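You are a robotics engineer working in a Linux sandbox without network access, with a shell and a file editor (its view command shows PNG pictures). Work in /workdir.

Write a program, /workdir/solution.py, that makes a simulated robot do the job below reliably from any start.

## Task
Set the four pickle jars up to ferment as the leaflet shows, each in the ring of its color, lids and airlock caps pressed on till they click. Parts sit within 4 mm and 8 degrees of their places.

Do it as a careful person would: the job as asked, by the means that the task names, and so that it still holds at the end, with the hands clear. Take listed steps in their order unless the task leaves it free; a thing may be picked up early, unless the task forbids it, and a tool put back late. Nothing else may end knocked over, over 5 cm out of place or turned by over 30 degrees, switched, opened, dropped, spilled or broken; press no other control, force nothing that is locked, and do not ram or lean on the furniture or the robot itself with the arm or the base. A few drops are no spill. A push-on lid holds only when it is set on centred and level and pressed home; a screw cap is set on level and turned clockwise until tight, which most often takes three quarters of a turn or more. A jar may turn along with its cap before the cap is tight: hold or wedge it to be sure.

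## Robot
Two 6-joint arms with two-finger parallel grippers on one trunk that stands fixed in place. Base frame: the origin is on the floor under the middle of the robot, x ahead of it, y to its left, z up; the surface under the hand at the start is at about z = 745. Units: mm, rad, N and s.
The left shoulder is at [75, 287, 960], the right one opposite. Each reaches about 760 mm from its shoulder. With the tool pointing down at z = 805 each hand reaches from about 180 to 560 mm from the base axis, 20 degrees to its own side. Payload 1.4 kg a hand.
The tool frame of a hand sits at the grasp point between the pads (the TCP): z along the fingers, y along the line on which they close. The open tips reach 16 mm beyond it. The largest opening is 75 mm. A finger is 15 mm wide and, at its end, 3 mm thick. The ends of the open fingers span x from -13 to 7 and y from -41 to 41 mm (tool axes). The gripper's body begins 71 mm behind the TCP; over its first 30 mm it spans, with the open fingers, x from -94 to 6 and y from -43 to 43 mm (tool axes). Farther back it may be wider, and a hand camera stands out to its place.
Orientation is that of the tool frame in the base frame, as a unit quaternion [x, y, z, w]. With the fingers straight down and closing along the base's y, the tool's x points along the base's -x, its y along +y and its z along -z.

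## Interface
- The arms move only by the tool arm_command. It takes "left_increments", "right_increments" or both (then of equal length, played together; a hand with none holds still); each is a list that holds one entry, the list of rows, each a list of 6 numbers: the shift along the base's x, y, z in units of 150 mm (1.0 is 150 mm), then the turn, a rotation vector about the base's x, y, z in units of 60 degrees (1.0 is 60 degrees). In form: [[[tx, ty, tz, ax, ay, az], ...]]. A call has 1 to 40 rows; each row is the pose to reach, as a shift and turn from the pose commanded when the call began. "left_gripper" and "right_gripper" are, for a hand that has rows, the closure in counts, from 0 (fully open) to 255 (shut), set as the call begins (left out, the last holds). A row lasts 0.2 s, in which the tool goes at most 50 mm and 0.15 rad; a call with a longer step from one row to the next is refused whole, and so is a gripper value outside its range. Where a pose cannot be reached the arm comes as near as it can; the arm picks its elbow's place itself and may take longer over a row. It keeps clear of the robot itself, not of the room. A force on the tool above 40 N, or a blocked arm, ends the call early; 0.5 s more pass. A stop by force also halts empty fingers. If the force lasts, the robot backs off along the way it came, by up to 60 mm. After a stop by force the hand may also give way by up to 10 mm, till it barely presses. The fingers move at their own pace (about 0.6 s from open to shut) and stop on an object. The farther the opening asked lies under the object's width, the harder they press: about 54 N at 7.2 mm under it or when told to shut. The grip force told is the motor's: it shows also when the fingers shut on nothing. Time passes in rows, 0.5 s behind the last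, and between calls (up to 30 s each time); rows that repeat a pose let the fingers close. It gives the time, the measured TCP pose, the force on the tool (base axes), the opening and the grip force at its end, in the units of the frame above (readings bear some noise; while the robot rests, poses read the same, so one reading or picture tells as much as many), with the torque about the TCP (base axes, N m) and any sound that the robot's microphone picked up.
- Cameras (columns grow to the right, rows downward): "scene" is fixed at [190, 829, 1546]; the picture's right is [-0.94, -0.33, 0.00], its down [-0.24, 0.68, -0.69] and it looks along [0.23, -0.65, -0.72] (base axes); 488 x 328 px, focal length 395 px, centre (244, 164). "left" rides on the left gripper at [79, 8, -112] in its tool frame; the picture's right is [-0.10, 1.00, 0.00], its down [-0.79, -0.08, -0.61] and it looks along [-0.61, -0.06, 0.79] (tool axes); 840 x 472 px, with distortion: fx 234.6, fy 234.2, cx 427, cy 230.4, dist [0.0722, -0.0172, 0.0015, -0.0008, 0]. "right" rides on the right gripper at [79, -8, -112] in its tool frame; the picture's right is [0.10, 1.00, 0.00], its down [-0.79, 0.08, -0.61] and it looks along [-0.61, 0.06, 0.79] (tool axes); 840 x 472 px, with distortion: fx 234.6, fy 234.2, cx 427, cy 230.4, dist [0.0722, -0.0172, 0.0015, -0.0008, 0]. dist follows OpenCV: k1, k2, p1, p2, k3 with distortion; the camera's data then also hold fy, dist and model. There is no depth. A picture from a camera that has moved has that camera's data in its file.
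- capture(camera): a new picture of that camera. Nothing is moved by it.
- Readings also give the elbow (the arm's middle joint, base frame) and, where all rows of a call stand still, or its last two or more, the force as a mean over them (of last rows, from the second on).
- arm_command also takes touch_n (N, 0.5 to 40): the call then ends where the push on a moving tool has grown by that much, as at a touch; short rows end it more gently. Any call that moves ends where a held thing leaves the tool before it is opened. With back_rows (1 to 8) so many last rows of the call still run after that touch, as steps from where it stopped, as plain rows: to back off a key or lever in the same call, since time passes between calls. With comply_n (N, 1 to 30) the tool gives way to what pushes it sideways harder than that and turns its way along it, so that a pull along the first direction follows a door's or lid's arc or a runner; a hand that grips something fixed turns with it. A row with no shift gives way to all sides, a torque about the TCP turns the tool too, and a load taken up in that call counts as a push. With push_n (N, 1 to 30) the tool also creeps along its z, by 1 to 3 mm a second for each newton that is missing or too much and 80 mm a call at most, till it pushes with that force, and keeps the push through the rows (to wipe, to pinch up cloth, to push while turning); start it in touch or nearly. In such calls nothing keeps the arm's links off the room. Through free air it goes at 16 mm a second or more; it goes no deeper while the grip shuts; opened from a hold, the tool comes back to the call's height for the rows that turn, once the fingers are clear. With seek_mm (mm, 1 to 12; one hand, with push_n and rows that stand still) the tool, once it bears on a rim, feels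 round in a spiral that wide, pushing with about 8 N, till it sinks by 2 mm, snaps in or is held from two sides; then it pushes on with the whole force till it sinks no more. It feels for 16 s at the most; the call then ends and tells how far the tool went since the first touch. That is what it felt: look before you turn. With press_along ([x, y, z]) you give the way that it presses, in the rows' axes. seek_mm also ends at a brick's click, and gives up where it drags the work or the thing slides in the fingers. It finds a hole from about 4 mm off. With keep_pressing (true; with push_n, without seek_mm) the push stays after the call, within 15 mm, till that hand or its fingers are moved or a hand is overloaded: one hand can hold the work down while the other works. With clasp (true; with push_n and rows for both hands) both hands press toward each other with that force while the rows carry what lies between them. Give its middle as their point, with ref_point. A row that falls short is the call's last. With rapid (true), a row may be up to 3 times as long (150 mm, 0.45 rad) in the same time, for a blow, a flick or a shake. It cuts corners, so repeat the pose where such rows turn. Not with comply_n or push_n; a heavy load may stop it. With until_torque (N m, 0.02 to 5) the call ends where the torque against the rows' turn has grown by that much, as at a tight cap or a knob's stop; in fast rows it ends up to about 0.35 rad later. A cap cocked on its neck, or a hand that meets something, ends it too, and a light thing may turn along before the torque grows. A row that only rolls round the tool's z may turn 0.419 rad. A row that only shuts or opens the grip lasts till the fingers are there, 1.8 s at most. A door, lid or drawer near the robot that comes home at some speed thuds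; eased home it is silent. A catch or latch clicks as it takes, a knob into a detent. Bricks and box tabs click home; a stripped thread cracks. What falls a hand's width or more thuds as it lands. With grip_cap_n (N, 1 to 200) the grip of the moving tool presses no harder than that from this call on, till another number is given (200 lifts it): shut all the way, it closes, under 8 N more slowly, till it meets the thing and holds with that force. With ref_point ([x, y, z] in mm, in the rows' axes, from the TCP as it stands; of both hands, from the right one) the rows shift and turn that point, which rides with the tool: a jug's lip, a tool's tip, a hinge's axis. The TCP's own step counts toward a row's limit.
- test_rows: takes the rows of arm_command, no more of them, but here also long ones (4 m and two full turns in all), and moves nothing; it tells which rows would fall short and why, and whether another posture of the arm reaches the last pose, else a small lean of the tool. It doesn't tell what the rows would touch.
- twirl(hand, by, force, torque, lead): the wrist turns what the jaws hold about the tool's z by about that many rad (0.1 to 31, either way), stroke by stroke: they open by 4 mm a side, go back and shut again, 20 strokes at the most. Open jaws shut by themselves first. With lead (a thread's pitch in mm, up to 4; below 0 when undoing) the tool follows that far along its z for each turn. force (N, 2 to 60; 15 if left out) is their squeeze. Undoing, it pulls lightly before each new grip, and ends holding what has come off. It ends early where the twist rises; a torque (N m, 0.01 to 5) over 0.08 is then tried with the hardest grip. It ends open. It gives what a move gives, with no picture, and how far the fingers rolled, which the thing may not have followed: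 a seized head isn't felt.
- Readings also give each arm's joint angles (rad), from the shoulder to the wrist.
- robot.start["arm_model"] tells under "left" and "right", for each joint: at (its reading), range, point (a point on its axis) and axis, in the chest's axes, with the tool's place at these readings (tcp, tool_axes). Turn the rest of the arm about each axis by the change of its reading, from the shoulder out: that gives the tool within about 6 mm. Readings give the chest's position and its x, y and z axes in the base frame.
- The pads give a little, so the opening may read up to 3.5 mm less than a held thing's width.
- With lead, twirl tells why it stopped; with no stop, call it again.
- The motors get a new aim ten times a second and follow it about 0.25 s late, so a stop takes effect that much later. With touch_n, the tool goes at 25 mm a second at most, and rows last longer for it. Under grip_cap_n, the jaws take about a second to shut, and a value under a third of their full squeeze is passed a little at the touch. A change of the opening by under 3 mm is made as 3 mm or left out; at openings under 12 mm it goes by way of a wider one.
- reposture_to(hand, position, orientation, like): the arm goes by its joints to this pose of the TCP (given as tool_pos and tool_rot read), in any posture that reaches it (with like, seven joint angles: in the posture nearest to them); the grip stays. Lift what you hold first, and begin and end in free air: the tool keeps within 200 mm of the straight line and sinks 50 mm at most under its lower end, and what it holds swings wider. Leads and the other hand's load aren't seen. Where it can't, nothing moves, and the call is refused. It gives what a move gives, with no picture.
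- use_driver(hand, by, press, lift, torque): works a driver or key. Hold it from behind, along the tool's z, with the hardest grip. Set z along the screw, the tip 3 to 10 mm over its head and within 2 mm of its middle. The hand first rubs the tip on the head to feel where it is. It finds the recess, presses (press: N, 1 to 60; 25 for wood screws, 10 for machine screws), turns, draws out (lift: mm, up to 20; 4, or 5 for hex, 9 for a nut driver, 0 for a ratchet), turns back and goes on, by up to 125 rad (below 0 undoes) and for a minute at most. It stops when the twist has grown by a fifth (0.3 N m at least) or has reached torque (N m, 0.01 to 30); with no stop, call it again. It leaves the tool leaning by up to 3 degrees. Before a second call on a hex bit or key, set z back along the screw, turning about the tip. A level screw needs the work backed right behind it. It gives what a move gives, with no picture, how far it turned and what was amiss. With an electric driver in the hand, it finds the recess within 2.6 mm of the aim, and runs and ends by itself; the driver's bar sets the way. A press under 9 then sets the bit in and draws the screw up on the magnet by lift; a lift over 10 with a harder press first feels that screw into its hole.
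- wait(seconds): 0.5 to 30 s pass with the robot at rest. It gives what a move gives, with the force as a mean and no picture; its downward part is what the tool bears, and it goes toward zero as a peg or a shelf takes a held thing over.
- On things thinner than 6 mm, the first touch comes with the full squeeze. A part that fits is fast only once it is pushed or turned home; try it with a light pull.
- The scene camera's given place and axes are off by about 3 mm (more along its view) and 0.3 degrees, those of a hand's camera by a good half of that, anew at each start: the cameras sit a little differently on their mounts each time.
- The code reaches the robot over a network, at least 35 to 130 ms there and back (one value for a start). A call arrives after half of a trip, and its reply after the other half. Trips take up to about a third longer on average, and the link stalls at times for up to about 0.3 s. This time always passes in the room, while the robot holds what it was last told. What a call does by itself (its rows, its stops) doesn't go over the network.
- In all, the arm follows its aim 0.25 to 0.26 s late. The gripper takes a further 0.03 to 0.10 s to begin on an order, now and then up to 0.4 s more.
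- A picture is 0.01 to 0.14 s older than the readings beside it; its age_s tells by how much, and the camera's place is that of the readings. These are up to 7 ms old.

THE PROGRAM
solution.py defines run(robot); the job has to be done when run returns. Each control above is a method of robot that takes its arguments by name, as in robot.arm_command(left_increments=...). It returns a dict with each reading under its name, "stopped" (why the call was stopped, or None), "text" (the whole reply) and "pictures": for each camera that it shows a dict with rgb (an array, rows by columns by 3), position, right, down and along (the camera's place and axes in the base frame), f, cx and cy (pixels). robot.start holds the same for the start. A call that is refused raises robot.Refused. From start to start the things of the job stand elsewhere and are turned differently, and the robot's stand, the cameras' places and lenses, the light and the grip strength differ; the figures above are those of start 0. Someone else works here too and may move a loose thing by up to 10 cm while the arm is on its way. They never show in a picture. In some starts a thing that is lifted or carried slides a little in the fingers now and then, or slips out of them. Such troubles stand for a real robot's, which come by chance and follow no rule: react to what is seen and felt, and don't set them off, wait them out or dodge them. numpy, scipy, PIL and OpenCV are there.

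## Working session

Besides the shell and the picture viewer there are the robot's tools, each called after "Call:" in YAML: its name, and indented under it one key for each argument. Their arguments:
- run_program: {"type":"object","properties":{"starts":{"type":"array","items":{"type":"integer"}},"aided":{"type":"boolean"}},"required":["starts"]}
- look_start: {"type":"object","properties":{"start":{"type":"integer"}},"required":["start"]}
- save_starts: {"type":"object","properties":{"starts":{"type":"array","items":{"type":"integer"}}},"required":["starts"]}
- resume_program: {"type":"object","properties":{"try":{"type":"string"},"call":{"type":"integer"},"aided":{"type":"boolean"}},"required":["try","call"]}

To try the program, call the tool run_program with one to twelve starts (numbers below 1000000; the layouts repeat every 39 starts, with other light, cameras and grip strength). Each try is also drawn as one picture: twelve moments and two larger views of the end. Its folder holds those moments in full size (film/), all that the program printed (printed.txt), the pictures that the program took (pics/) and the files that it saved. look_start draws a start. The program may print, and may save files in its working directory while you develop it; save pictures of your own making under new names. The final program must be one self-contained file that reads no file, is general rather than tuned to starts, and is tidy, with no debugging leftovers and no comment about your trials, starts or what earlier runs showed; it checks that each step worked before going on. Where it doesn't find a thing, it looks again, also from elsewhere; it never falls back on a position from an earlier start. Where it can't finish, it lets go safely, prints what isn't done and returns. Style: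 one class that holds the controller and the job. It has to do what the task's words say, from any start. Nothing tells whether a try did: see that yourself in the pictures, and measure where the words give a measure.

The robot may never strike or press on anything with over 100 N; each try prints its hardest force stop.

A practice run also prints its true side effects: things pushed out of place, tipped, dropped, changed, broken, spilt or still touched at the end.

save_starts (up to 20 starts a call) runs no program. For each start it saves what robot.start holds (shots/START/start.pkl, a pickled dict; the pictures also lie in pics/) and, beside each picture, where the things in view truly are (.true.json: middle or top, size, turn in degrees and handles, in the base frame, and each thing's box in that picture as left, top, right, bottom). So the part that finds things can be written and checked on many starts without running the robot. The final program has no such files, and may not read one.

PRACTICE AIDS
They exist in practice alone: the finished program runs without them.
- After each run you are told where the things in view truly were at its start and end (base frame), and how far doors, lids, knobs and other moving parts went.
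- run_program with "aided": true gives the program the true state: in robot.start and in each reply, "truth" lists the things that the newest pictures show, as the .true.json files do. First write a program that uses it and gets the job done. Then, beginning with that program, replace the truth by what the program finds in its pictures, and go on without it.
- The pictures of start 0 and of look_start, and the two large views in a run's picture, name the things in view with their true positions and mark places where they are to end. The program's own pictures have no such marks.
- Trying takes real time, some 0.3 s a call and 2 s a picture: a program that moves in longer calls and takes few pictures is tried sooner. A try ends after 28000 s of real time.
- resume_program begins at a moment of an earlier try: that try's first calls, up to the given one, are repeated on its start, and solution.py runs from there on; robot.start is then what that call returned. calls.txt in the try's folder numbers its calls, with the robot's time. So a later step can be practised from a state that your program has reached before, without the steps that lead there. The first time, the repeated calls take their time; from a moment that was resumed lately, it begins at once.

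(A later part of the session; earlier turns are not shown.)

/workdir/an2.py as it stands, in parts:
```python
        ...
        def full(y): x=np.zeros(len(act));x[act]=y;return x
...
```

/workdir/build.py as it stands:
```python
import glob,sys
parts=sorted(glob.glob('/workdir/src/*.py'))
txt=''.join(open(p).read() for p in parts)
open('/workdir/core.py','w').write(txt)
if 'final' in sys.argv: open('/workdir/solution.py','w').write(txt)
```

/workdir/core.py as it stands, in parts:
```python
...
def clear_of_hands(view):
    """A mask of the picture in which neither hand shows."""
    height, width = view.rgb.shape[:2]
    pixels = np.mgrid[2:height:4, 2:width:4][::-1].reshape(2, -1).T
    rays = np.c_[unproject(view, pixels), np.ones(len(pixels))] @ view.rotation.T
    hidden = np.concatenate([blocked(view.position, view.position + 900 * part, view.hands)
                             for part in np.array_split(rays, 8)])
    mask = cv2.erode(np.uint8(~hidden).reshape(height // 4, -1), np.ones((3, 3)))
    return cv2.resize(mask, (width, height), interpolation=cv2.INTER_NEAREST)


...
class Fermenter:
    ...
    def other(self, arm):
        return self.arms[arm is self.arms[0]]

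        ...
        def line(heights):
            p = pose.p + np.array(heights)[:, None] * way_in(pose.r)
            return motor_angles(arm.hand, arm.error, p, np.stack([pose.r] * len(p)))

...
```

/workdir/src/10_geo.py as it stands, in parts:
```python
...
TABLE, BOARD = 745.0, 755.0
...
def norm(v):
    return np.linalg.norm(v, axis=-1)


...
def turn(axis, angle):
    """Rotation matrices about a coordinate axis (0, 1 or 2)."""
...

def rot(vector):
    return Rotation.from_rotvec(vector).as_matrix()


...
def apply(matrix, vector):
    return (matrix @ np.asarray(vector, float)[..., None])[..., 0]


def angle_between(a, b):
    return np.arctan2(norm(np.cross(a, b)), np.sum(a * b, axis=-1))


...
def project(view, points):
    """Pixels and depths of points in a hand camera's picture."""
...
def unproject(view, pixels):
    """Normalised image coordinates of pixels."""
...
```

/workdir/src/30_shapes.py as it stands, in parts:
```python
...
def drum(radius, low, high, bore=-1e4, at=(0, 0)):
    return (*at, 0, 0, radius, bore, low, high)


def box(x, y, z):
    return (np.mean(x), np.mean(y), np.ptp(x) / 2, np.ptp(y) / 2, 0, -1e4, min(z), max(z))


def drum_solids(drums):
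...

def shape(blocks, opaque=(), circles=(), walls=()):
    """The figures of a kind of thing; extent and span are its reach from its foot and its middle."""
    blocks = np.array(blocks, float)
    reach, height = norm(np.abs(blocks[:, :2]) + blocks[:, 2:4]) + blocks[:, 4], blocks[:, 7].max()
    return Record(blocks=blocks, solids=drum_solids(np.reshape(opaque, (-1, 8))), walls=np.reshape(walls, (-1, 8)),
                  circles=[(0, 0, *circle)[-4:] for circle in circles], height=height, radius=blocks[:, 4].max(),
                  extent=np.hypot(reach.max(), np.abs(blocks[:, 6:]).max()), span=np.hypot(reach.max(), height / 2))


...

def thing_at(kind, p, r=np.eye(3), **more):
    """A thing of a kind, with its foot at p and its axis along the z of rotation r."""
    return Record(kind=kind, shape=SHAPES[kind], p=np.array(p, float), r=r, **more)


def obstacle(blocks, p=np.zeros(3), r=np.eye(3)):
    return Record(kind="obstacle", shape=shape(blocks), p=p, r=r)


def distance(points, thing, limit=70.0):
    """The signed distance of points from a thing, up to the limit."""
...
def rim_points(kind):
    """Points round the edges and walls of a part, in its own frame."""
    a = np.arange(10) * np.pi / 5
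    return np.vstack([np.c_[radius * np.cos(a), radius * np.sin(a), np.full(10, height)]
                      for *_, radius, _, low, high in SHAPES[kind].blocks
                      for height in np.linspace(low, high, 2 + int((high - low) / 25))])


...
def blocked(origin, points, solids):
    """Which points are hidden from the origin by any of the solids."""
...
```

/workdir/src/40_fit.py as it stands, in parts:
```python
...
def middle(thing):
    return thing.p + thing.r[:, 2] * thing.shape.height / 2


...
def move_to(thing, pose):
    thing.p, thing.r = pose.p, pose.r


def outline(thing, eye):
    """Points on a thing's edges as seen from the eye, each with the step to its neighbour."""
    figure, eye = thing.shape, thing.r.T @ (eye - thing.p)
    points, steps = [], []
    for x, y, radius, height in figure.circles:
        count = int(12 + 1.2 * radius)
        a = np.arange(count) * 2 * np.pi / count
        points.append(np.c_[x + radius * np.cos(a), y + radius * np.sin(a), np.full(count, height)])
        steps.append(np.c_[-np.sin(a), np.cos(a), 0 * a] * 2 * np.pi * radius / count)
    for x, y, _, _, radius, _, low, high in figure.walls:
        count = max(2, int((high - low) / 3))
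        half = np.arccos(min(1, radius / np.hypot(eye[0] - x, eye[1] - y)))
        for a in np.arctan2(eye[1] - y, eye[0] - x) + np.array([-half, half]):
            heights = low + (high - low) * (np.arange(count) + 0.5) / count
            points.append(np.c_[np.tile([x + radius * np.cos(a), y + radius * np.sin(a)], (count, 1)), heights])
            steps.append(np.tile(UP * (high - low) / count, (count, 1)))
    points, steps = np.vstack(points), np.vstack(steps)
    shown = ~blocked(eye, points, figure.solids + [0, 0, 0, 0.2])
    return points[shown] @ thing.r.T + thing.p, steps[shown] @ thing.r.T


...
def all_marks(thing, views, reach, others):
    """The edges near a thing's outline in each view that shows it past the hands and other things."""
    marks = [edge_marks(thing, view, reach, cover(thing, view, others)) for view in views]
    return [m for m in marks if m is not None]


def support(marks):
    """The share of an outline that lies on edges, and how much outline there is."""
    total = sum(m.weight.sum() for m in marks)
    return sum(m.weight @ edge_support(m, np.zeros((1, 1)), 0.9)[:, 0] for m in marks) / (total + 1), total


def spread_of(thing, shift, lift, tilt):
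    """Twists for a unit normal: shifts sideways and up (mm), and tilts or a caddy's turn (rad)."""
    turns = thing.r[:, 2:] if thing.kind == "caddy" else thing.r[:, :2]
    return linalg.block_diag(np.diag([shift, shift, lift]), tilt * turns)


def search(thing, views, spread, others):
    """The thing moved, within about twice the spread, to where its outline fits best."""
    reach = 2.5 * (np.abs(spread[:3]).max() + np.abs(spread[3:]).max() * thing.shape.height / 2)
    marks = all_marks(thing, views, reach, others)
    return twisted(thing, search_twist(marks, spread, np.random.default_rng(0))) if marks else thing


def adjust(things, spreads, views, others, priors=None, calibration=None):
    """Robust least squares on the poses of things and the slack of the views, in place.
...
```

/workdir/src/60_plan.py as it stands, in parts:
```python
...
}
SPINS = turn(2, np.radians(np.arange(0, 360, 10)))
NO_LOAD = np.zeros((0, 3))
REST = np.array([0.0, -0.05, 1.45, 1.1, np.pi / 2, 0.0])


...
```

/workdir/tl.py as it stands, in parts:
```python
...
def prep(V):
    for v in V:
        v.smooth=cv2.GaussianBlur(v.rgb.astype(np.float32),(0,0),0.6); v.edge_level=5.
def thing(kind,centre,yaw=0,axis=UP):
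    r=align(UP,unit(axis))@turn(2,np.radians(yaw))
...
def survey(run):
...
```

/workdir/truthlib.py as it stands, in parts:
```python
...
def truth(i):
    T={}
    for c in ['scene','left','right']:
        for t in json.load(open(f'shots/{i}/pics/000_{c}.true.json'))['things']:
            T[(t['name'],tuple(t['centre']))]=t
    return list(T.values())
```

```bash
cd /workdir; export OMP_NUM_THREADS=1; python3 - <<'E'
f='src/30_shapes.py';s=open(f).read()
a=s.index('def shape(');b=s.index('def thing_at')
s=s[:a]+'''def shape(blocks, opaque=(), circles=(), walls=(), top=None):
    """The figures of a kind of thing; extent and span are its reach from its foot and its middle."""
    blocks = np.array(blocks, float)
    reach, height = norm(np.abs(blocks[:, :2]) + blocks[:, 2:4]) + blocks[:, 4], blocks[:, 7].max()
    corners = np.array([(-1, -1, 1), (1, -1, 1), (1, 1, 1), (-1, 1, 1)]) * top if top else np.zeros((0, 3))
    return Record(blocks=blocks, solids=drum_solids(np.reshape(opaque, (-1, 8))), walls=np.reshape(walls, (-1, 8)),
                  circles=[(0, 0, *circle)[-4:] for circle in circles], corners=corners, height=height,
                  radius=blocks[:, 4].max(), extent=np.hypot(reach.max(), np.abs(blocks[:, 6:]).max()),
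                  span=np.hypot(reach.max(), height / 2))


RING_PLACES = {"green": (-50, 50), "orange": (50, 50), "purple": (-50, -50), "yellow": (50, -50)}
RINGS = [drum(38.8, 15, 35, 32, at) for at in RING_PLACES.values()]
SOCKETS = [drum(12.5, 10, 28, at=(x, -95)) for x in (-105, -35, 35, 105)]
PLANK = box((-140, 140), (-135, 135), (0, 10))
SHAPES = {
    "caddy": shape(RINGS + [box((-100, 100), (-100, 100), (0, 15))], RINGS,
                   [(*at, 38.8, height) for at in RING_PLACES.values() for height in (15.2, 35)], RINGS),
    "board": shape([PLANK], top=(140, 135, 10)),
    "rack": shape(SOCKETS + [PLANK], SOCKETS, [(*socket[:2], 12.5, height) for socket in SOCKETS
                                               for height in (10.2, 28)], SOCKETS, (140, 135, 10)),
    "jar": shape([drum(30, 0, 66), drum(30, 66, 85, 27), drum(26, 85, 98, 24)], [drum(27.4, 0, 65.5)],
                 [(30, 2), (27.5, 65.5), (25.5, 98)], [drum(29.5, 3, 78), drum(25.7, 88, 97)]),
    "weight": shape([drum(22, 0, 8), drum(7.5, 8, 26)], [drum(21.7, 0.4, 7.7), drum(7.3, 8, 23.3)],
                    [(21.7, 0.4), (21.8, 7.7), (7.6, 23.3)], [drum(21.8, 0, 8), drum(7.3, 9, 23)]),
    "lid": shape([drum(30, 0, 13), drum(12.7, 13, 26)], [drum(29.6, 0, 13), drum(12.4, 13, 26)],
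                 [(29.6, 0), (30, 13), (12.4, 13.3), (12.6, 26)], [drum(30, 0, 13), drum(12.6, 13, 26)]),
    "airlock": shape([drum(4.5, 0, 18), drum(15, 18, 60)], [],
                     [(14.7, 60), (8.9, 49.3)], [drum(14.8, 20, 59), drum(4.7, 0, 15), drum(9, 26, 48)]),
    "cap": shape([drum(18, 0, 12)], [drum(17.5, 0.6, 11.4)], [(17.7, 0.6), (17.5, 11.4)], [drum(17.6, 0, 11.7)]),
}
PARTS = ("jar", "weight", "lid", "airlock", "cap")


'''+s[b:]
open(f,'w').write(s)
f='src/40_fit.py';s=open(f).read()
s=s.replace('''    points, steps = np.vstack(points), np.vstack(steps)
''','''    for start, end in zip(figure.corners, np.roll(figure.corners, 1, 0)):
        points.append(np.linspace(start, end, 42)[1:-1])
        steps.append(np.tile((end - start) / 41, (40, 1)))
    points, steps = np.vstack(points), np.vstack(steps)
''')
s=s.replace('''    turns = thing.r[:, 2:] if thing.kind == "caddy" else thing.r[:, :2]''','''    turns = thing.r[:, :2] if thing.kind in PARTS else thing.r[:, 2:]''').replace("tilts or a caddy's turn","a part's tilts or a base's turn")
open(f,'w').write(s)
E
cat > src/50_find.py <<'E'
# ------------------------------------------------------------------------------ finding things
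# Each pixel is shared out among tints by how near it is to their sample colours.

PALETTE = {
    "table": [(207, 155, 113), (188, 134, 87), (133, 86, 50), (193, 141, 96)],
    "board": [(224, 200, 145), (185, 163, 112), (237, 213, 154)],
    "caddy": [(104, 66, 50), (100, 58, 37), (153, 113, 97)],
    "mint": [(111, 136, 111), (133, 151, 121)],
    "white": [(123, 108, 81), (244, 251, 279)],
    "black": [(22, 17, 13), (95, 90, 85)],
    "grey": [(117, 104, 83), (126, 120, 104), (119, 109, 91)],
    "red": [(229, 73, 58), (271, 185, 161), (199, 91, 70), (108, 14, 7)],
    "green": [(104, 101, 54), (163, 167, 118), (133, 175, 107), (25, 41, 9)],
    "orange": [(192, 104, 53), (261, 198, 111), (253, 176, 63), (163, 65, 13)],
    "purple": [(154, 75, 94), (86, 52, 43), (78, 21, 53), (172, 131, 134), (162, 99, 170)],
    "yellow": [(172, 148, 78), (90, 62, 6), (178, 145, 52), (254, 254, 166)],
}
# For each kind of part: its tints, the heights at which it shows, and rings (radius, height) inside it.
LOOKS = {
    "jar": ("", (778, 800, 815), [(25, 6), (25, 25), (25, 45), (25, 64), (12, 64)]),
    "weight": ("mint", (755, 764), [(20, 1.5), (20, 7), (6, 14), (6, 23)]),
    "lid": ("white black", (758, 768), [(28, 3), (28, 12), (20, 12), (11, 24)]),
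    "airlock": ("grey white", (762, 775, 792), [(2, 3), (2, 11), (12, 21), (12, 33), (12, 46), (12, 57)]),
    "cap": ("red", (754, 764), [(16, 1.5), (16, 11), (8, 6)]),
}
CELL = 4.0
GRID = np.stack(np.meshgrid(np.arange(150, 900, CELL), np.arange(-760, 760, CELL), indexing="ij"), -1)


@functools.cache
def tint_table():
    """The share of each tint for every colour of 6 bits a channel."""
    def feature(rgb):
        return np.float32(np.log(np.add(rgb, 12.0)) @ [[12, 0, 4 / 3], [-12, 10, 4 / 3], [0, -10, 4 / 3]])

    colours = feature(np.indices((64, 64, 64)).reshape(3, -1).T * 4 + 1.5)
    near = np.array([functools.reduce(np.logaddexp, (-np.sum((colours - sample)**2, 1) for sample in feature(samples)))
                     for samples in PALETTE.values()]).T
    near = np.exp(near - near.max(1, keepdims=True))
    return near / near.sum(1, keepdims=True)


@functools.cache
def tints(names):
    """For every colour, the joint share of the named tints."""
    return tint_table()[:, [list(PALETTE).index(name) for name in names.split()]].sum(1)


def clear_of_hands(view):
    """A mask of the picture in which neither hand shows."""
    height, width = view.rgb.shape[:2]
    pixels = np.mgrid[4:height:8, 4:width:8][::-1].reshape(2, -1).T
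    rays = np.c_[unproject(view, pixels), np.ones(len(pixels))] @ view.rotation.T
    hidden = blocked(view.position, view.position + 900 * rays, view.hands).reshape(height // 8, -1)
    return np.uint8(cv2.resize(np.float32(hidden), (width, height)) < 0.02)


def colour_votes(views, points, table, group=()):
    """What a colour table says of points, as a mean over the views and over the group's axes.

    Also returns how well they are seen: 1 for each view from 300 mm.
    """
    total, seen = 0, 0
    for view in views:
        pixels, depth = project(view, points)
        inside = np.clip(pixels, 0, np.subtract(view.rgb.shape[1::-1], 1))
        u, v = np.moveaxis(np.rint(inside).astype(int), -1, 0)
        weight = np.float32((depth > 40) * (inside == pixels).all(-1) * view.free[v, u]
                            * 300**2 / np.maximum(np.sum((points - view.position)**2, -1), 200**2))
        share = table[view.colours[v, u]]
        total = total + np.sum(share.T * weight.T, tuple(-1 - axis for axis in group)).T
        seen = seen + weight.sum(group)
    count = np.prod([points.shape[axis] for axis in group])
    return (total.T / (seen.T + 0.1 * count)).T, seen / count


def tint_maps(views, height):
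    """For each tint, its share in each cell of the grid at this height."""
    shares = colour_votes(views, np.dstack([GRID, np.full(GRID.shape[:2], height)]), tint_table())[0]
    return dict(zip(PALETTE, np.moveaxis(np.float32(shares), -1, 0)))


def patch(x, y):
    """Points that fill a rectangle."""
    return np.mgrid[x[0] + 1:x[1]:2, y[0] + 1:y[1]:2].reshape(2, -1).T


def best_place(kind, layers, yaws):
    """A thing on the table, placed so that each layer's points gather the most from its map."""
    best, reach = None, int(max(norm(points).max() for points, _ in layers) / CELL) + 2
    for yaw in np.radians(yaws):
        score = 0
        for points, values in layers:
            kernel = np.zeros((2 * reach + 1,) * 2, np.float32)
            np.add.at(kernel, tuple(np.rint(points @ turn(2, yaw)[:2, :2].T / CELL + reach).astype(int).T), 1)
            score = score + cv2.filter2D(values, -1, kernel / len(points), borderType=cv2.BORDER_CONSTANT)
        if not best or score.max() > best.score:
            best = thing_at(kind, [*GRID.reshape(-1, 2)[score.argmax()], TABLE], turn(2, yaw), score=score.max())
    return best


def settle(thing, views, others, spreads):
    """Fits a thing's outline by searches of narrowing spread."""
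    for spread in spreads:
        move_to(thing, search(thing, views, spread_of(thing, *spread), others))
    return thing


def evidence(thing, views, others):
    """How much more of a thing's outline lies on edges than chance would have it."""
    share, total = support(all_marks(thing, views, 1, others))
    return (share - 0.4) * total


def find_caddy(views):
    shares, around = tint_maps(views, TABLE + 35), SPINS[:, :2, 0] * 35.5
    caddy = best_place("caddy", [(around + at, shares[colour]) for colour, at in RING_PLACES.items()], range(0, 360, 4))
    return settle(caddy, views, [], [(3, 3, 0.02), (1.5, 1.5, 0.01)]) if caddy.score > 1 else None


def find_boards(views):
    """The plain board and the one with the sockets."""
    shares, boards = tint_maps(views, BOARD), []
    light = shares["board"] - shares["table"] - shares["caddy"]
    inside, around = patch((-140, 140), (-135, 135)), patch((-156, 156), (-151, 151))
    for _ in range(2):
        board = best_place("board", [(inside, 3 * light), (around, -2 * light)], range(0, 180, 3))
        light[(np.abs((GRID - board.p[:2]) @ board.r[:2, :2]) < 140).all(-1)] = -1
        ways = [settle(thing_at(kind, board.p, board.r @ turn(2, k * np.pi / 2)), views, [],
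                       [(3, 2, 0.02), (1.5, 1, 0.01)]) for kind, count in (("board", 2), ("rack", 4))
                for k in range(count)]
        boards.append(max(ways, key=lambda way: evidence(way, views, [])))
    return boards


def find_table(views):
    """The cells of the table top, and the leaflet that leans back from it."""
    shares = tint_maps(views, TABLE)
    wood = ndimage.label(ndimage.binary_opening(shares["table"] + shares["board"] > 0.55, iterations=4))[0]
    cells = np.argwhere(wood == np.bincount(wood[wood > 0]).argmax())[:, ::-1].astype(np.int32)
    top = cv2.fillConvexPoly(np.zeros(wood.shape, np.uint8), cv2.convexHull(cells), 1) > 0
    paper = shares["white"] + shares["grey"] - shares["table"]
    edge = best_place("board", [(patch((0, 24), (-208, 208)), paper * (GRID[..., 0] > 520)),
                                (patch((-24, 0), (-230, 230)), -paper)], range(-45, 46, 3))
    behind = ((GRID - edge.p[:2]) @ edge.r[:2, :2] * [-1, 1] < [10, 225]).all(-1) & (
        (GRID - edge.p[:2]) @ edge.r[:2, 1] > -225)
    return top & ~behind, obstacle([box((-6, 200), (-225, 225), (-100, 320))], edge.p, edge.r @ turn(1, 0.54))


def ground_heights(grounds):
    """For each cell of the grid, the height of what a part would come to rest on."""
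    heights = np.full(GRID.shape[:2], TABLE)
    for ground in grounds:
        for top in np.unique(ground.shape.blocks[:, 7]) + ground.p[2]:
            points = np.c_[GRID.reshape(-1, 2), np.full(heights.size, top - 3)]
            np.maximum(heights, top, where=distance(points, ground, 1.0).reshape(heights.shape) < -1.5, out=heights)
    return heights


def cell_of(points):
    index = np.clip(np.rint((points[..., :2] - GRID[0, 0]) / CELL), 0, np.subtract(GRID.shape[:2], 1))
    return tuple(np.moveaxis(index.astype(int), -1, 0))


def core_points(kind):
    return np.vstack([np.c_[radius * SPINS[k % 2 * 2::4, :2, 0], np.full(9, height)]
                      for k, (radius, height) in enumerate(LOOKS[kind][2])])


def resting_poses(kind, tint, views, near, heights):
    """The likeliest ways for a part to rest near a place, by its colour: parts, the best first."""
    figure, core, rim = SHAPES[kind], core_points(kind), rim_points(kind)
    tilts = {"jar": (18, 65, 90), "airlock": (65, 90)}.get(kind, (14, 26, 140))
    r = np.array([np.eye(3), turn(1, np.pi)] + [spin @ turn(1, np.radians(tilt)) for tilt in tilts
                                                for spin in SPINS[::2 if 60 < tilt < 100 else 4]])
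    centres = np.tile(near, (len(r), 1))
    for step, keep in ((figure.span / 4, 24), (figure.span / 9, 14), (figure.span / 20, 14)):
        feet = centres[:, None] + step * (np.indices((3, 3)).reshape(2, -1).T - 1) - apply(r, core.mean(0))[:, None, :2]
        feet = np.dstack([feet, np.zeros(feet.shape[:2])])
        edges = feet[:, :, None] + (rim @ r.transpose(0, 2, 1))[:, None]
        feet[..., 2] = (heights[cell_of(edges)] - edges[..., 2]).max(-1)
        score = colour_votes(views, feet[:, :, None] + (core @ r.transpose(0, 2, 1))[:, None], tints(tint), (2,))[0]
        order = np.argsort(-score.max(1) - (r[:, 2, 2] > 0.999))[:keep]
        r, feet, score = r[order], feet[order, score.argmax(1)[order]], score.max(1)[order]
        centres = (feet + apply(r, core.mean(0)))[:, :2]
    return [thing_at(kind, feet[k], r[k], tint=tint, match=score[k]) for k in np.argsort(-score)]


def fit_part(kind, tint, views, near, heights, others):
    """The part near a place, in the pose that its colour and its outline bear out best, or None."""
    views = sorted(views, key=lambda view: -colour_votes([view], np.array([[*near, 770.0]]), tints(tint))[1][0])[:9]
    poses, tried = resting_poses(kind, tint, views, near, heights), []
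    if poses[0].match < 0.3:
        return None
    for pose in sorted(poses, key=lambda pose: pose.r[2, 2] < 0.999):
        if pose.match > 0.8 * poses[0].match and len(tried) < 6 and all(
                angle_between(pose.r[:, 2], other.r[:, 2]) > 0.2 for other in tried):
            settle(pose, views, others, [(2.5, 2, 0.1), (1.2, 1.2, 0.04)])
            pose.match = colour_votes(views, core_points(kind) @ pose.r.T + pose.p, tints(tint), (0,))[0]
            pose.score = evidence(pose, views, others) * pose.match
            tried.append(pose)
    best = max(tried, key=lambda pose: pose.score)
    best.support, best.outline = support(all_marks(best, views, 1, others))
    return best if best.match > 0.3 and best.support > 0.45 else None


def find_parts(wanted, views, area, heights, known):
    """Up to the wanted number of parts of each kind and tint, in the area and apart from known things."""
    maps, found = functools.cache(lambda height: tint_maps(views, height)), []
    for (kind, tint), count in wanted.items():
        blur = SHAPES[kind].radius / CELL / 2
        strength = area * np.max([ndimage.gaussian_filter(sum(maps(height)[name] for name in tint.split()), blur)
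                                  for height in LOOKS[kind][1]], 0)
        fits = []
        for _ in range(count + 3):
            for part in known + found + fits:
                if part.kind in PARTS:
                    points = np.c_[GRID.reshape(-1, 2), np.full(area.size, middle(part)[2])]
                    strength[distance(points, part, 9.0).reshape(area.shape) < 8] = 0
            near = GRID.reshape(-1, 2)[strength.argmax()]
            if strength.max() < (0.25 if len(fits) < count else 0.9 * min(part.strength for part in fits)):
                break
            part = fit_part(kind, tint, views, near, heights, known + found + fits)
            if part and all(norm(middle(part) - middle(other)) > 22 for other in known + found + fits
                            if other.kind in PARTS):
                part.strength = strength.max()
                fits.append(part)
            strength[norm(GRID - near) < 1.3 * SHAPES[kind].radius] = 0
        found += sorted(fits, key=lambda part: -part.match * (part.support - 0.3))[:count]
    return found


def anchor(things, views, heights, calibration):
    """Corrects the calibration with the things' outlines and with what stands flat on the ground."""
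    for _ in range(2):
        priors, spreads = [], []
        for thing in things:
            ground = heights[cell_of(thing.p)] if thing.kind in PARTS else TABLE
            flat = thing.kind not in PARTS or (thing.r[2, 2] > 0.997 and abs(thing.p[2] - ground) < 2.5)
            priors.append(thing_at(thing.kind, [*thing.p[:2], ground]) if flat else thing)
            spreads.append(spread_of(thing, 8, 0.4 if flat else 5, 0.01 if flat and thing.kind in PARTS else 0.05))
        adjust(things, spreads, views, [], priors, calibration)


E
python3 - <<'E'
f='/workdir/src/60_plan.py';s=open(f).read()
s=s.replace('SPINS = turn(2, np.radians(np.arange(0, 360, 10)))\n','');open(f,'w').write(s)
f='/workdir/src/10_geo.py';s=open(f).read()
s=s.replace('''def rot(vector):''','''SPINS = turn(2, np.radians(np.arange(0, 360, 10)))


def rot(vector):''');open(f,'w').write(s)
f='/workdir/tl.py';s=open(f).read()
s=s.replace("v.edge_level=5.\n","v.edge_level=5.; v.colours=(np.int32(cv2.GaussianBlur(v.rgb,(0,0),.8)>>2)@np.int32([4096,64,1])); v.free=clear_of_hands(v)\n");open(f,'w').write(s)
E
python3 build.py
cat > t24.py <<'E'
from tl import *
from truthlib import truth
WANT={('lid','white black'):4,('cap','red'):4,('weight','mint'):4,**{('jar',c):1 for c in RING_PLACES},('airlock','grey white'):4}
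def mosaic(V,things,top,leaf,k=1.5):
    x=np.arange(850,200,-k);y=np.arange(700,-700,-k);P=np.stack(np.broadcast_arrays(x[:,None],y[None],760.),-1);A=0;W=1e-6
    for v in V:
        uv,d=project(v,P);uv=uv.astype(np.float32);w=(d>0)*cv2.remap(v.free,uv,None,0)*(300/norm(P-v.position))**6
        A=A+cv2.remap(v.rgb,uv,None,1)*w[...,None];W=W+w
    im=(A/W[...,None]).astype(np.uint8)[...,::-1].copy();im[~top[cell_of(P)]]//=2
    for t in things:
        for p in outline(t,t.p+[1,0,1e4])[0]: cv2.circle(im,(int((700-p[1])/k),int((850-p[0])/k)),0,(255,0,0),-1)
    a,b=[leaf.p+leaf.r[:,1]*s for s in(-225,225)];cv2.line(im,(int((700-a[1])/k),int((850-a[0])/k)),(int((700-b[1])/k),int((850-b[0])/k)),(0,255,0))
    return im
def world(run):
    V,cal=survey(run);t=[time.time()]
    cad=find_caddy(V);t+=[time.time()];B=find_boards(V);t+=[time.time()]
    anchor([cad]+B,V,None,cal);top,leaf=find_table(V);H=ground_heights([cad]+B);t+=[time.time()]
    P=find_parts(WANT,V,top,H,[cad]+B);t+=[time.time()];anchor([cad]+B+P,V,H,cal);t+=[time.time()]
    print(run,'t',np.diff(t).round(1),'caddy %.2f'%cad.score,[(b.kind,round(support(all_marks(b,V,1,P))[0],2)) for b in B],'n',len(P))
    return V,cal,cad,B,P,top,leaf
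if __name__=='__main__':
  for s in sys.argv[1:]:
    run='019_start'+s;V,cal,cad,B,P,top,leaf=world(run);T=truth(int(s))
    pickle.dump((cal,cad,B,P,top,leaf,[(v.position,v.rotation) for v in V]),open(f'runs/{run}/world.pkl','wb'))
    A=np.array([t['centre'] for t in T[1:]]);M=np.array([middle(p) for p in P]);j=norm(A[:,None]-M).argmin(1);ok=norm(A-M[j])<30
    z=A[:,0]+1j*A[:,1];w=M[j,0]+1j*M[j,1];c=np.polyfit(z[ok],w[ok],1);res=np.abs(np.polyval(c,z)-w)
    print('  ',' '.join(f"{t['name'].split()[-1][:3]}:{r:.1f},{M[k,2]-t['centre'][2]:.0f},{np.degrees(np.arccos(P[k].r[2,2])):.0f}/{t['tilt']}" for t,r,k in zip(T[1:],res,j) if r>2 or abs(np.degrees(np.arccos(P[k].r[2,2]))-t['tilt'])>3 or t['tilt']>40))
    print('  ',' '.join(f"{p.kind[0]}{p.match*100:.0f}/{p.support*100:.0f}" for p in P))
    cv2.imwrite(f'v/m{s}.png',mosaic(V,[cad]+B+P,top,leaf))
E
python3 t24.py 32 & python3 t24.py 14; wait
```

```text
Traceback (most recent call last):
  File "/workdir/t24.py", line 23, in <module>
    run='019_start'+s;V,cal,cad,B,P,top,leaf=world(run);T=truth(int(s))
                                             ~~~~~^^^^^
  File "/workdir/t24.py", line 16, in world
    cad=find_caddy(V);t+=[time.time()];B=find_boards(V);t+=[time.time()]
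  File "/workdir/core.py", line 792, in find_caddy
    shares, around = tint_maps(views, TABLE + 35), SPINS[:, :2, 0] * 35.5
                     ~~~~~~~~~^^^^^^^^^^^^^^^^^^^
  File "/workdir/core.py", line 755, in tint_maps
    shares = colour_votes(views, np.dstack([GRID, np.full(GRID.shape[:2], height)]), tint_table())[0]
             ~~~~~~~~~~~~^^^^^^^^^^^^^^^^^^^^^^^^^^^^^^^^^^^^^^^^^^^^^^^^^^^^^^^^^^^^^^^^^^^^^^^^^
  File "/workdir/core.py", line 744, in colour_votes
    weight = np.float32((depth > 40) * (inside == pixels).all(-1) * view.free[v, u]
                        ~~~~~~~~~~~~~~~~~~~~~~~~~~~~~~~~~~~~~~~~~~~~~~~~~~~~~~~~~~~
OverflowError: Python integer 90000 out of bounds for uint8
Traceback (most recent call last):
  File "/workdir/t24.py", line 23, in <module>
    run='019_start'+s;V,cal,cad,B,P,top,leaf=world(run);T=truth(int(s))
                                             ~~~~~^^^^^
  File "/workdir/t24.py", line 16, in world
    cad=find_caddy(V);t+=[time.time()];B=find_boards(V);t+=[time.time()]
  File "/workdir/core.py", line 792, in find_caddy
    shares, around = tint_maps(views, TABLE + 35), SPINS[:, :2, 0] * 35.5
                     ~~~~~~~~~^^^^^^^^^^^^^^^^^^^
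  File "/workdir/core.py", line 755, in tint_maps
    shares = colour_votes(views, np.dstack([GRID, np.full(GRID.shape[:2], height)]), tint_table())[0]
             ~~~~~~~~~~~~^^^^^^^^^^^^^^^^^^^^^^^^^^^^^^^^^^^^^^^^^^^^^^^^^^^^^^^^^^^^^^^^^^^^^^^^^
  File "/workdir/core.py", line 744, in colour_votes
    weight = np.float32((depth > 40) * (inside == pixels).all(-1) * view.free[v, u]
                        ~~~~~~~~~~~~~~~~~~~~~~~~~~~~~~~~~~~~~~~~~~~~~~~~~~~~~~~~~~~
OverflowError: Python integer 90000 out of bounds for uint8
```

```bash
cd /workdir && ls && wc -l src/* && cat src/00_head.py src/10_geo.py
```

```text
__pycache__
an1.py
an2.py
an3.py
an4.py
an5.py
anch.pkl
build.py
cols.pkl
cols2.pkl
core.py
dev.py
exp.py
kin.py
kin0.py
o1.txt
o2.txt
pal.py
pics
runs
selfcol.pkl
sfm.py
shots
solution.py
src
start0
t1.py
t10.py
t11.py
t12.py
t13.py
t14.py
t15.py
t16.py
t17.py
t18.py
t19.py
t2.py
t20.py
t21.py
t22.py
t23.py
t24.py
t3.py
t4.py
t5.py
t6.py
t7.py
t8.py
t9.py
tl.py
truthlib.py
v
w25.pkl
   14 src/00_head.py
  135 src/10_geo.py
  156 src/20_calib.py
  183 src/30_shapes.py
  188 src/40_fit.py
  244 src/50_find.py
  115 src/60_plan.py
  162 src/70_control.py
    4 src/99_run.py
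 1201 total
"""Sets up the fermenting kit: jars into their rings, then weights, lids, airlocks and caps.

Lengths are in mm and angles in rad. A pose is a pair (position, rotation matrix). Every part is a
body of revolution, placed by the middle of its underside (foot) and the direction of its axis.
"""
import functools
import itertools
from types import SimpleNamespace as Record

import cv2
import numpy as np
from scipy import linalg, ndimage, sparse
from scipy.spatial.transform import Rotation

# ---------------------------------------------------------------------------------- geometry

TABLE, BOARD = 745.0, 755.0
UP = np.array([0.0, 0.0, 1.0])
SIDE = {"left": 1, "right": -1}
OTHER = {"left": "right", "right": "left"}
Q_MIN = np.array([-2.583, -1.536, 0.45, -1.536, 0.035, -2.059])
Q_MAX = np.array([3.019, 2.059, 3.054, 1.536, 3.107, 2.059])
UPPER_ARM, FOREARM, WRIST_LINK = 264.0, np.array([245.0, 0.0, 60.0]), 74.0
WRIST_TO_TCP = np.array([44.0, 0.0, 166.3])


def norm(v):
    return np.linalg.norm(v, axis=-1)


def unit(v):
    return np.asarray(v, float) / np.maximum(norm(v), 1e-9)[..., None]


def turn(axis, angle):
    """Rotation matrices about a coordinate axis (0, 1 or 2)."""
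    i, j = (axis + 1) % 3, (axis + 2) % 3
    m = np.zeros(np.shape(angle) + (3, 3))
    m[..., axis, axis] = 1
    m[..., i, i] = m[..., j, j] = np.cos(angle)
    m[..., j, i] = np.sin(angle)
    m[..., i, j] = -m[..., j, i]
    return m


SPINS = turn(2, np.radians(np.arange(0, 360, 10)))


def rot(vector):
    return Rotation.from_rotvec(vector).as_matrix()


def rotvec(matrix):
    return Rotation.from_matrix(matrix).as_rotvec()


def apply(matrix, vector):
    return (matrix @ np.asarray(vector, float)[..., None])[..., 0]


def angle_between(a, b):
    return np.arctan2(norm(np.cross(a, b)), np.sum(a * b, axis=-1))


def align(a, b):
    """The smallest rotation that takes direction a to direction b."""
    return rot(unit(np.cross(a, b) + [1e-12, 0, 0]) * angle_between(a, b))


def tool_down(yaw, pitch, bank=0.0):
    """The tool pointing down, then leaned toward the heading yaw by pitch and sideways by bank."""
    return turn(2, yaw) @ turn(1, -np.asarray(pitch)) @ turn(0, bank) @ np.diag([-1.0, 1.0, -1.0])


def arm_base(hand):
    return np.array([60.0, 300.0 * SIDE[hand], 960.0])


def chain(hand, q):
    """Shoulder, elbow, wrist pitch joint, wrist centre, TCP and tool rotation for joint angles."""
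    side, q = SIDE[hand], np.asarray(q)
    r = turn(2, -side * q[..., 0])
    shoulder = arm_base(hand) + 20 * r[..., 0]
    r = r @ turn(1, q[..., 1])
    elbow = shoulder + UPPER_ARM * r[..., 2]
    r = r @ turn(1, q[..., 2] - np.pi / 2)
    knuckle = elbow + r @ FOREARM
    r = r @ turn(1, q[..., 3])
    wrist = knuckle + WRIST_LINK * r[..., 0]
    r = r @ turn(2, side * (q[..., 4] - np.pi / 2)) @ turn(0, -side * q[..., 5]) @ turn(1, np.pi / 2)
    return shoulder, elbow, knuckle, wrist, wrist + r @ WRIST_TO_TCP, r


def forward(hand, q):
    return chain(hand, q)[4:]


def inverse(hand, p, r):
    """Joint angles for tool poses, elbow up; NaN where a pose is out of reach."""
    side, length = SIDE[hand], norm(FOREARM)
    w = p - r @ WRIST_TO_TCP - arm_base(hand)
    heading = np.arctan2(w[..., 1], w[..., 0])
    local = turn(2, -heading) @ r @ turn(1, -np.pi / 2)
    yaw = np.arcsin(np.clip(local[..., 1, 0], -1, 1))
    pitch = np.pi / 2 - np.arctan2(local[..., 0, 0], -local[..., 2, 0])
    rest = turn(2, -yaw) @ turn(1, -pitch) @ local
    roll = np.arctan2(rest[..., 2, 1], rest[..., 1, 1])
    out = np.hypot(w[..., 0], w[..., 1]) - 20 - WRIST_LINK * np.cos(pitch)
    up = w[..., 2] + WRIST_LINK * np.sin(pitch)
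    cos = (out**2 + up**2 - UPPER_ARM**2 - length**2) / (2 * UPPER_ARM * length)
    bend = np.arccos(np.where(np.abs(cos) <= 1, cos, np.nan))
    shoulder = np.arctan2(out, up) - np.arctan2(length * np.sin(bend), UPPER_ARM + length * cos)
    elbow = bend + np.arctan2(FOREARM[2], FOREARM[0])
    return np.stack([-side * heading, shoulder, elbow, pitch - shoulder - elbow + np.pi / 2,
                     side * yaw + np.pi / 2, -side * roll], -1)


def joint_room(q):
    """The least distance of any joint from its limits; negative where there is no solution."""
    return np.nan_to_num(np.minimum(q - Q_MIN, Q_MAX - q).min(-1), nan=-1.0)


def jacobian(hand, q):
    """Tool shift (mm) and turn (rad) for each radian of each joint."""
    p, r = forward(hand, q + np.vstack([np.zeros(6), 1e-5 * np.eye(6)]))
    return np.hstack([p[1:] - p[0], rotvec(r[1:] @ r[0].T)]).T / 1e-5


def project(view, points):
    """Pixels and depths of points in a hand camera's picture."""
    local = (points - view.position) @ view.rotation
    depth = np.maximum(local[..., 2], 1e-3)
    x, y = local[..., 0] / depth, local[..., 1] / depth
    k1, k2, p1, p2 = view.dist[:4]
    r2 = np.minimum(x * x + y * y, 3.9)
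    radial = 1 + r2 * (k1 + k2 * r2)
    u = x * radial + 2 * p1 * x * y + p2 * (r2 + 2 * x * x)
    v = y * radial + p1 * (r2 + 2 * y * y) + 2 * p2 * x * y
    return np.stack([u, v], -1) * view.focal + view.centre, np.where(r2 < 3.9, local[..., 2], -1.0)


def unproject(view, pixels):
    """Normalised image coordinates of pixels."""
    matrix = np.array([[view.focal[0], 0, view.centre[0]], [0, view.focal[1], view.centre[1]], [0, 0, 1]])
    stop = (cv2.TERM_CRITERIA_COUNT, 30, 0)
    pixels = np.asarray(pixels, float).reshape(-1, 1, 2)
    return cv2.undistortPointsIter(pixels, matrix, view.dist, None, None, stop)[:, 0]
```

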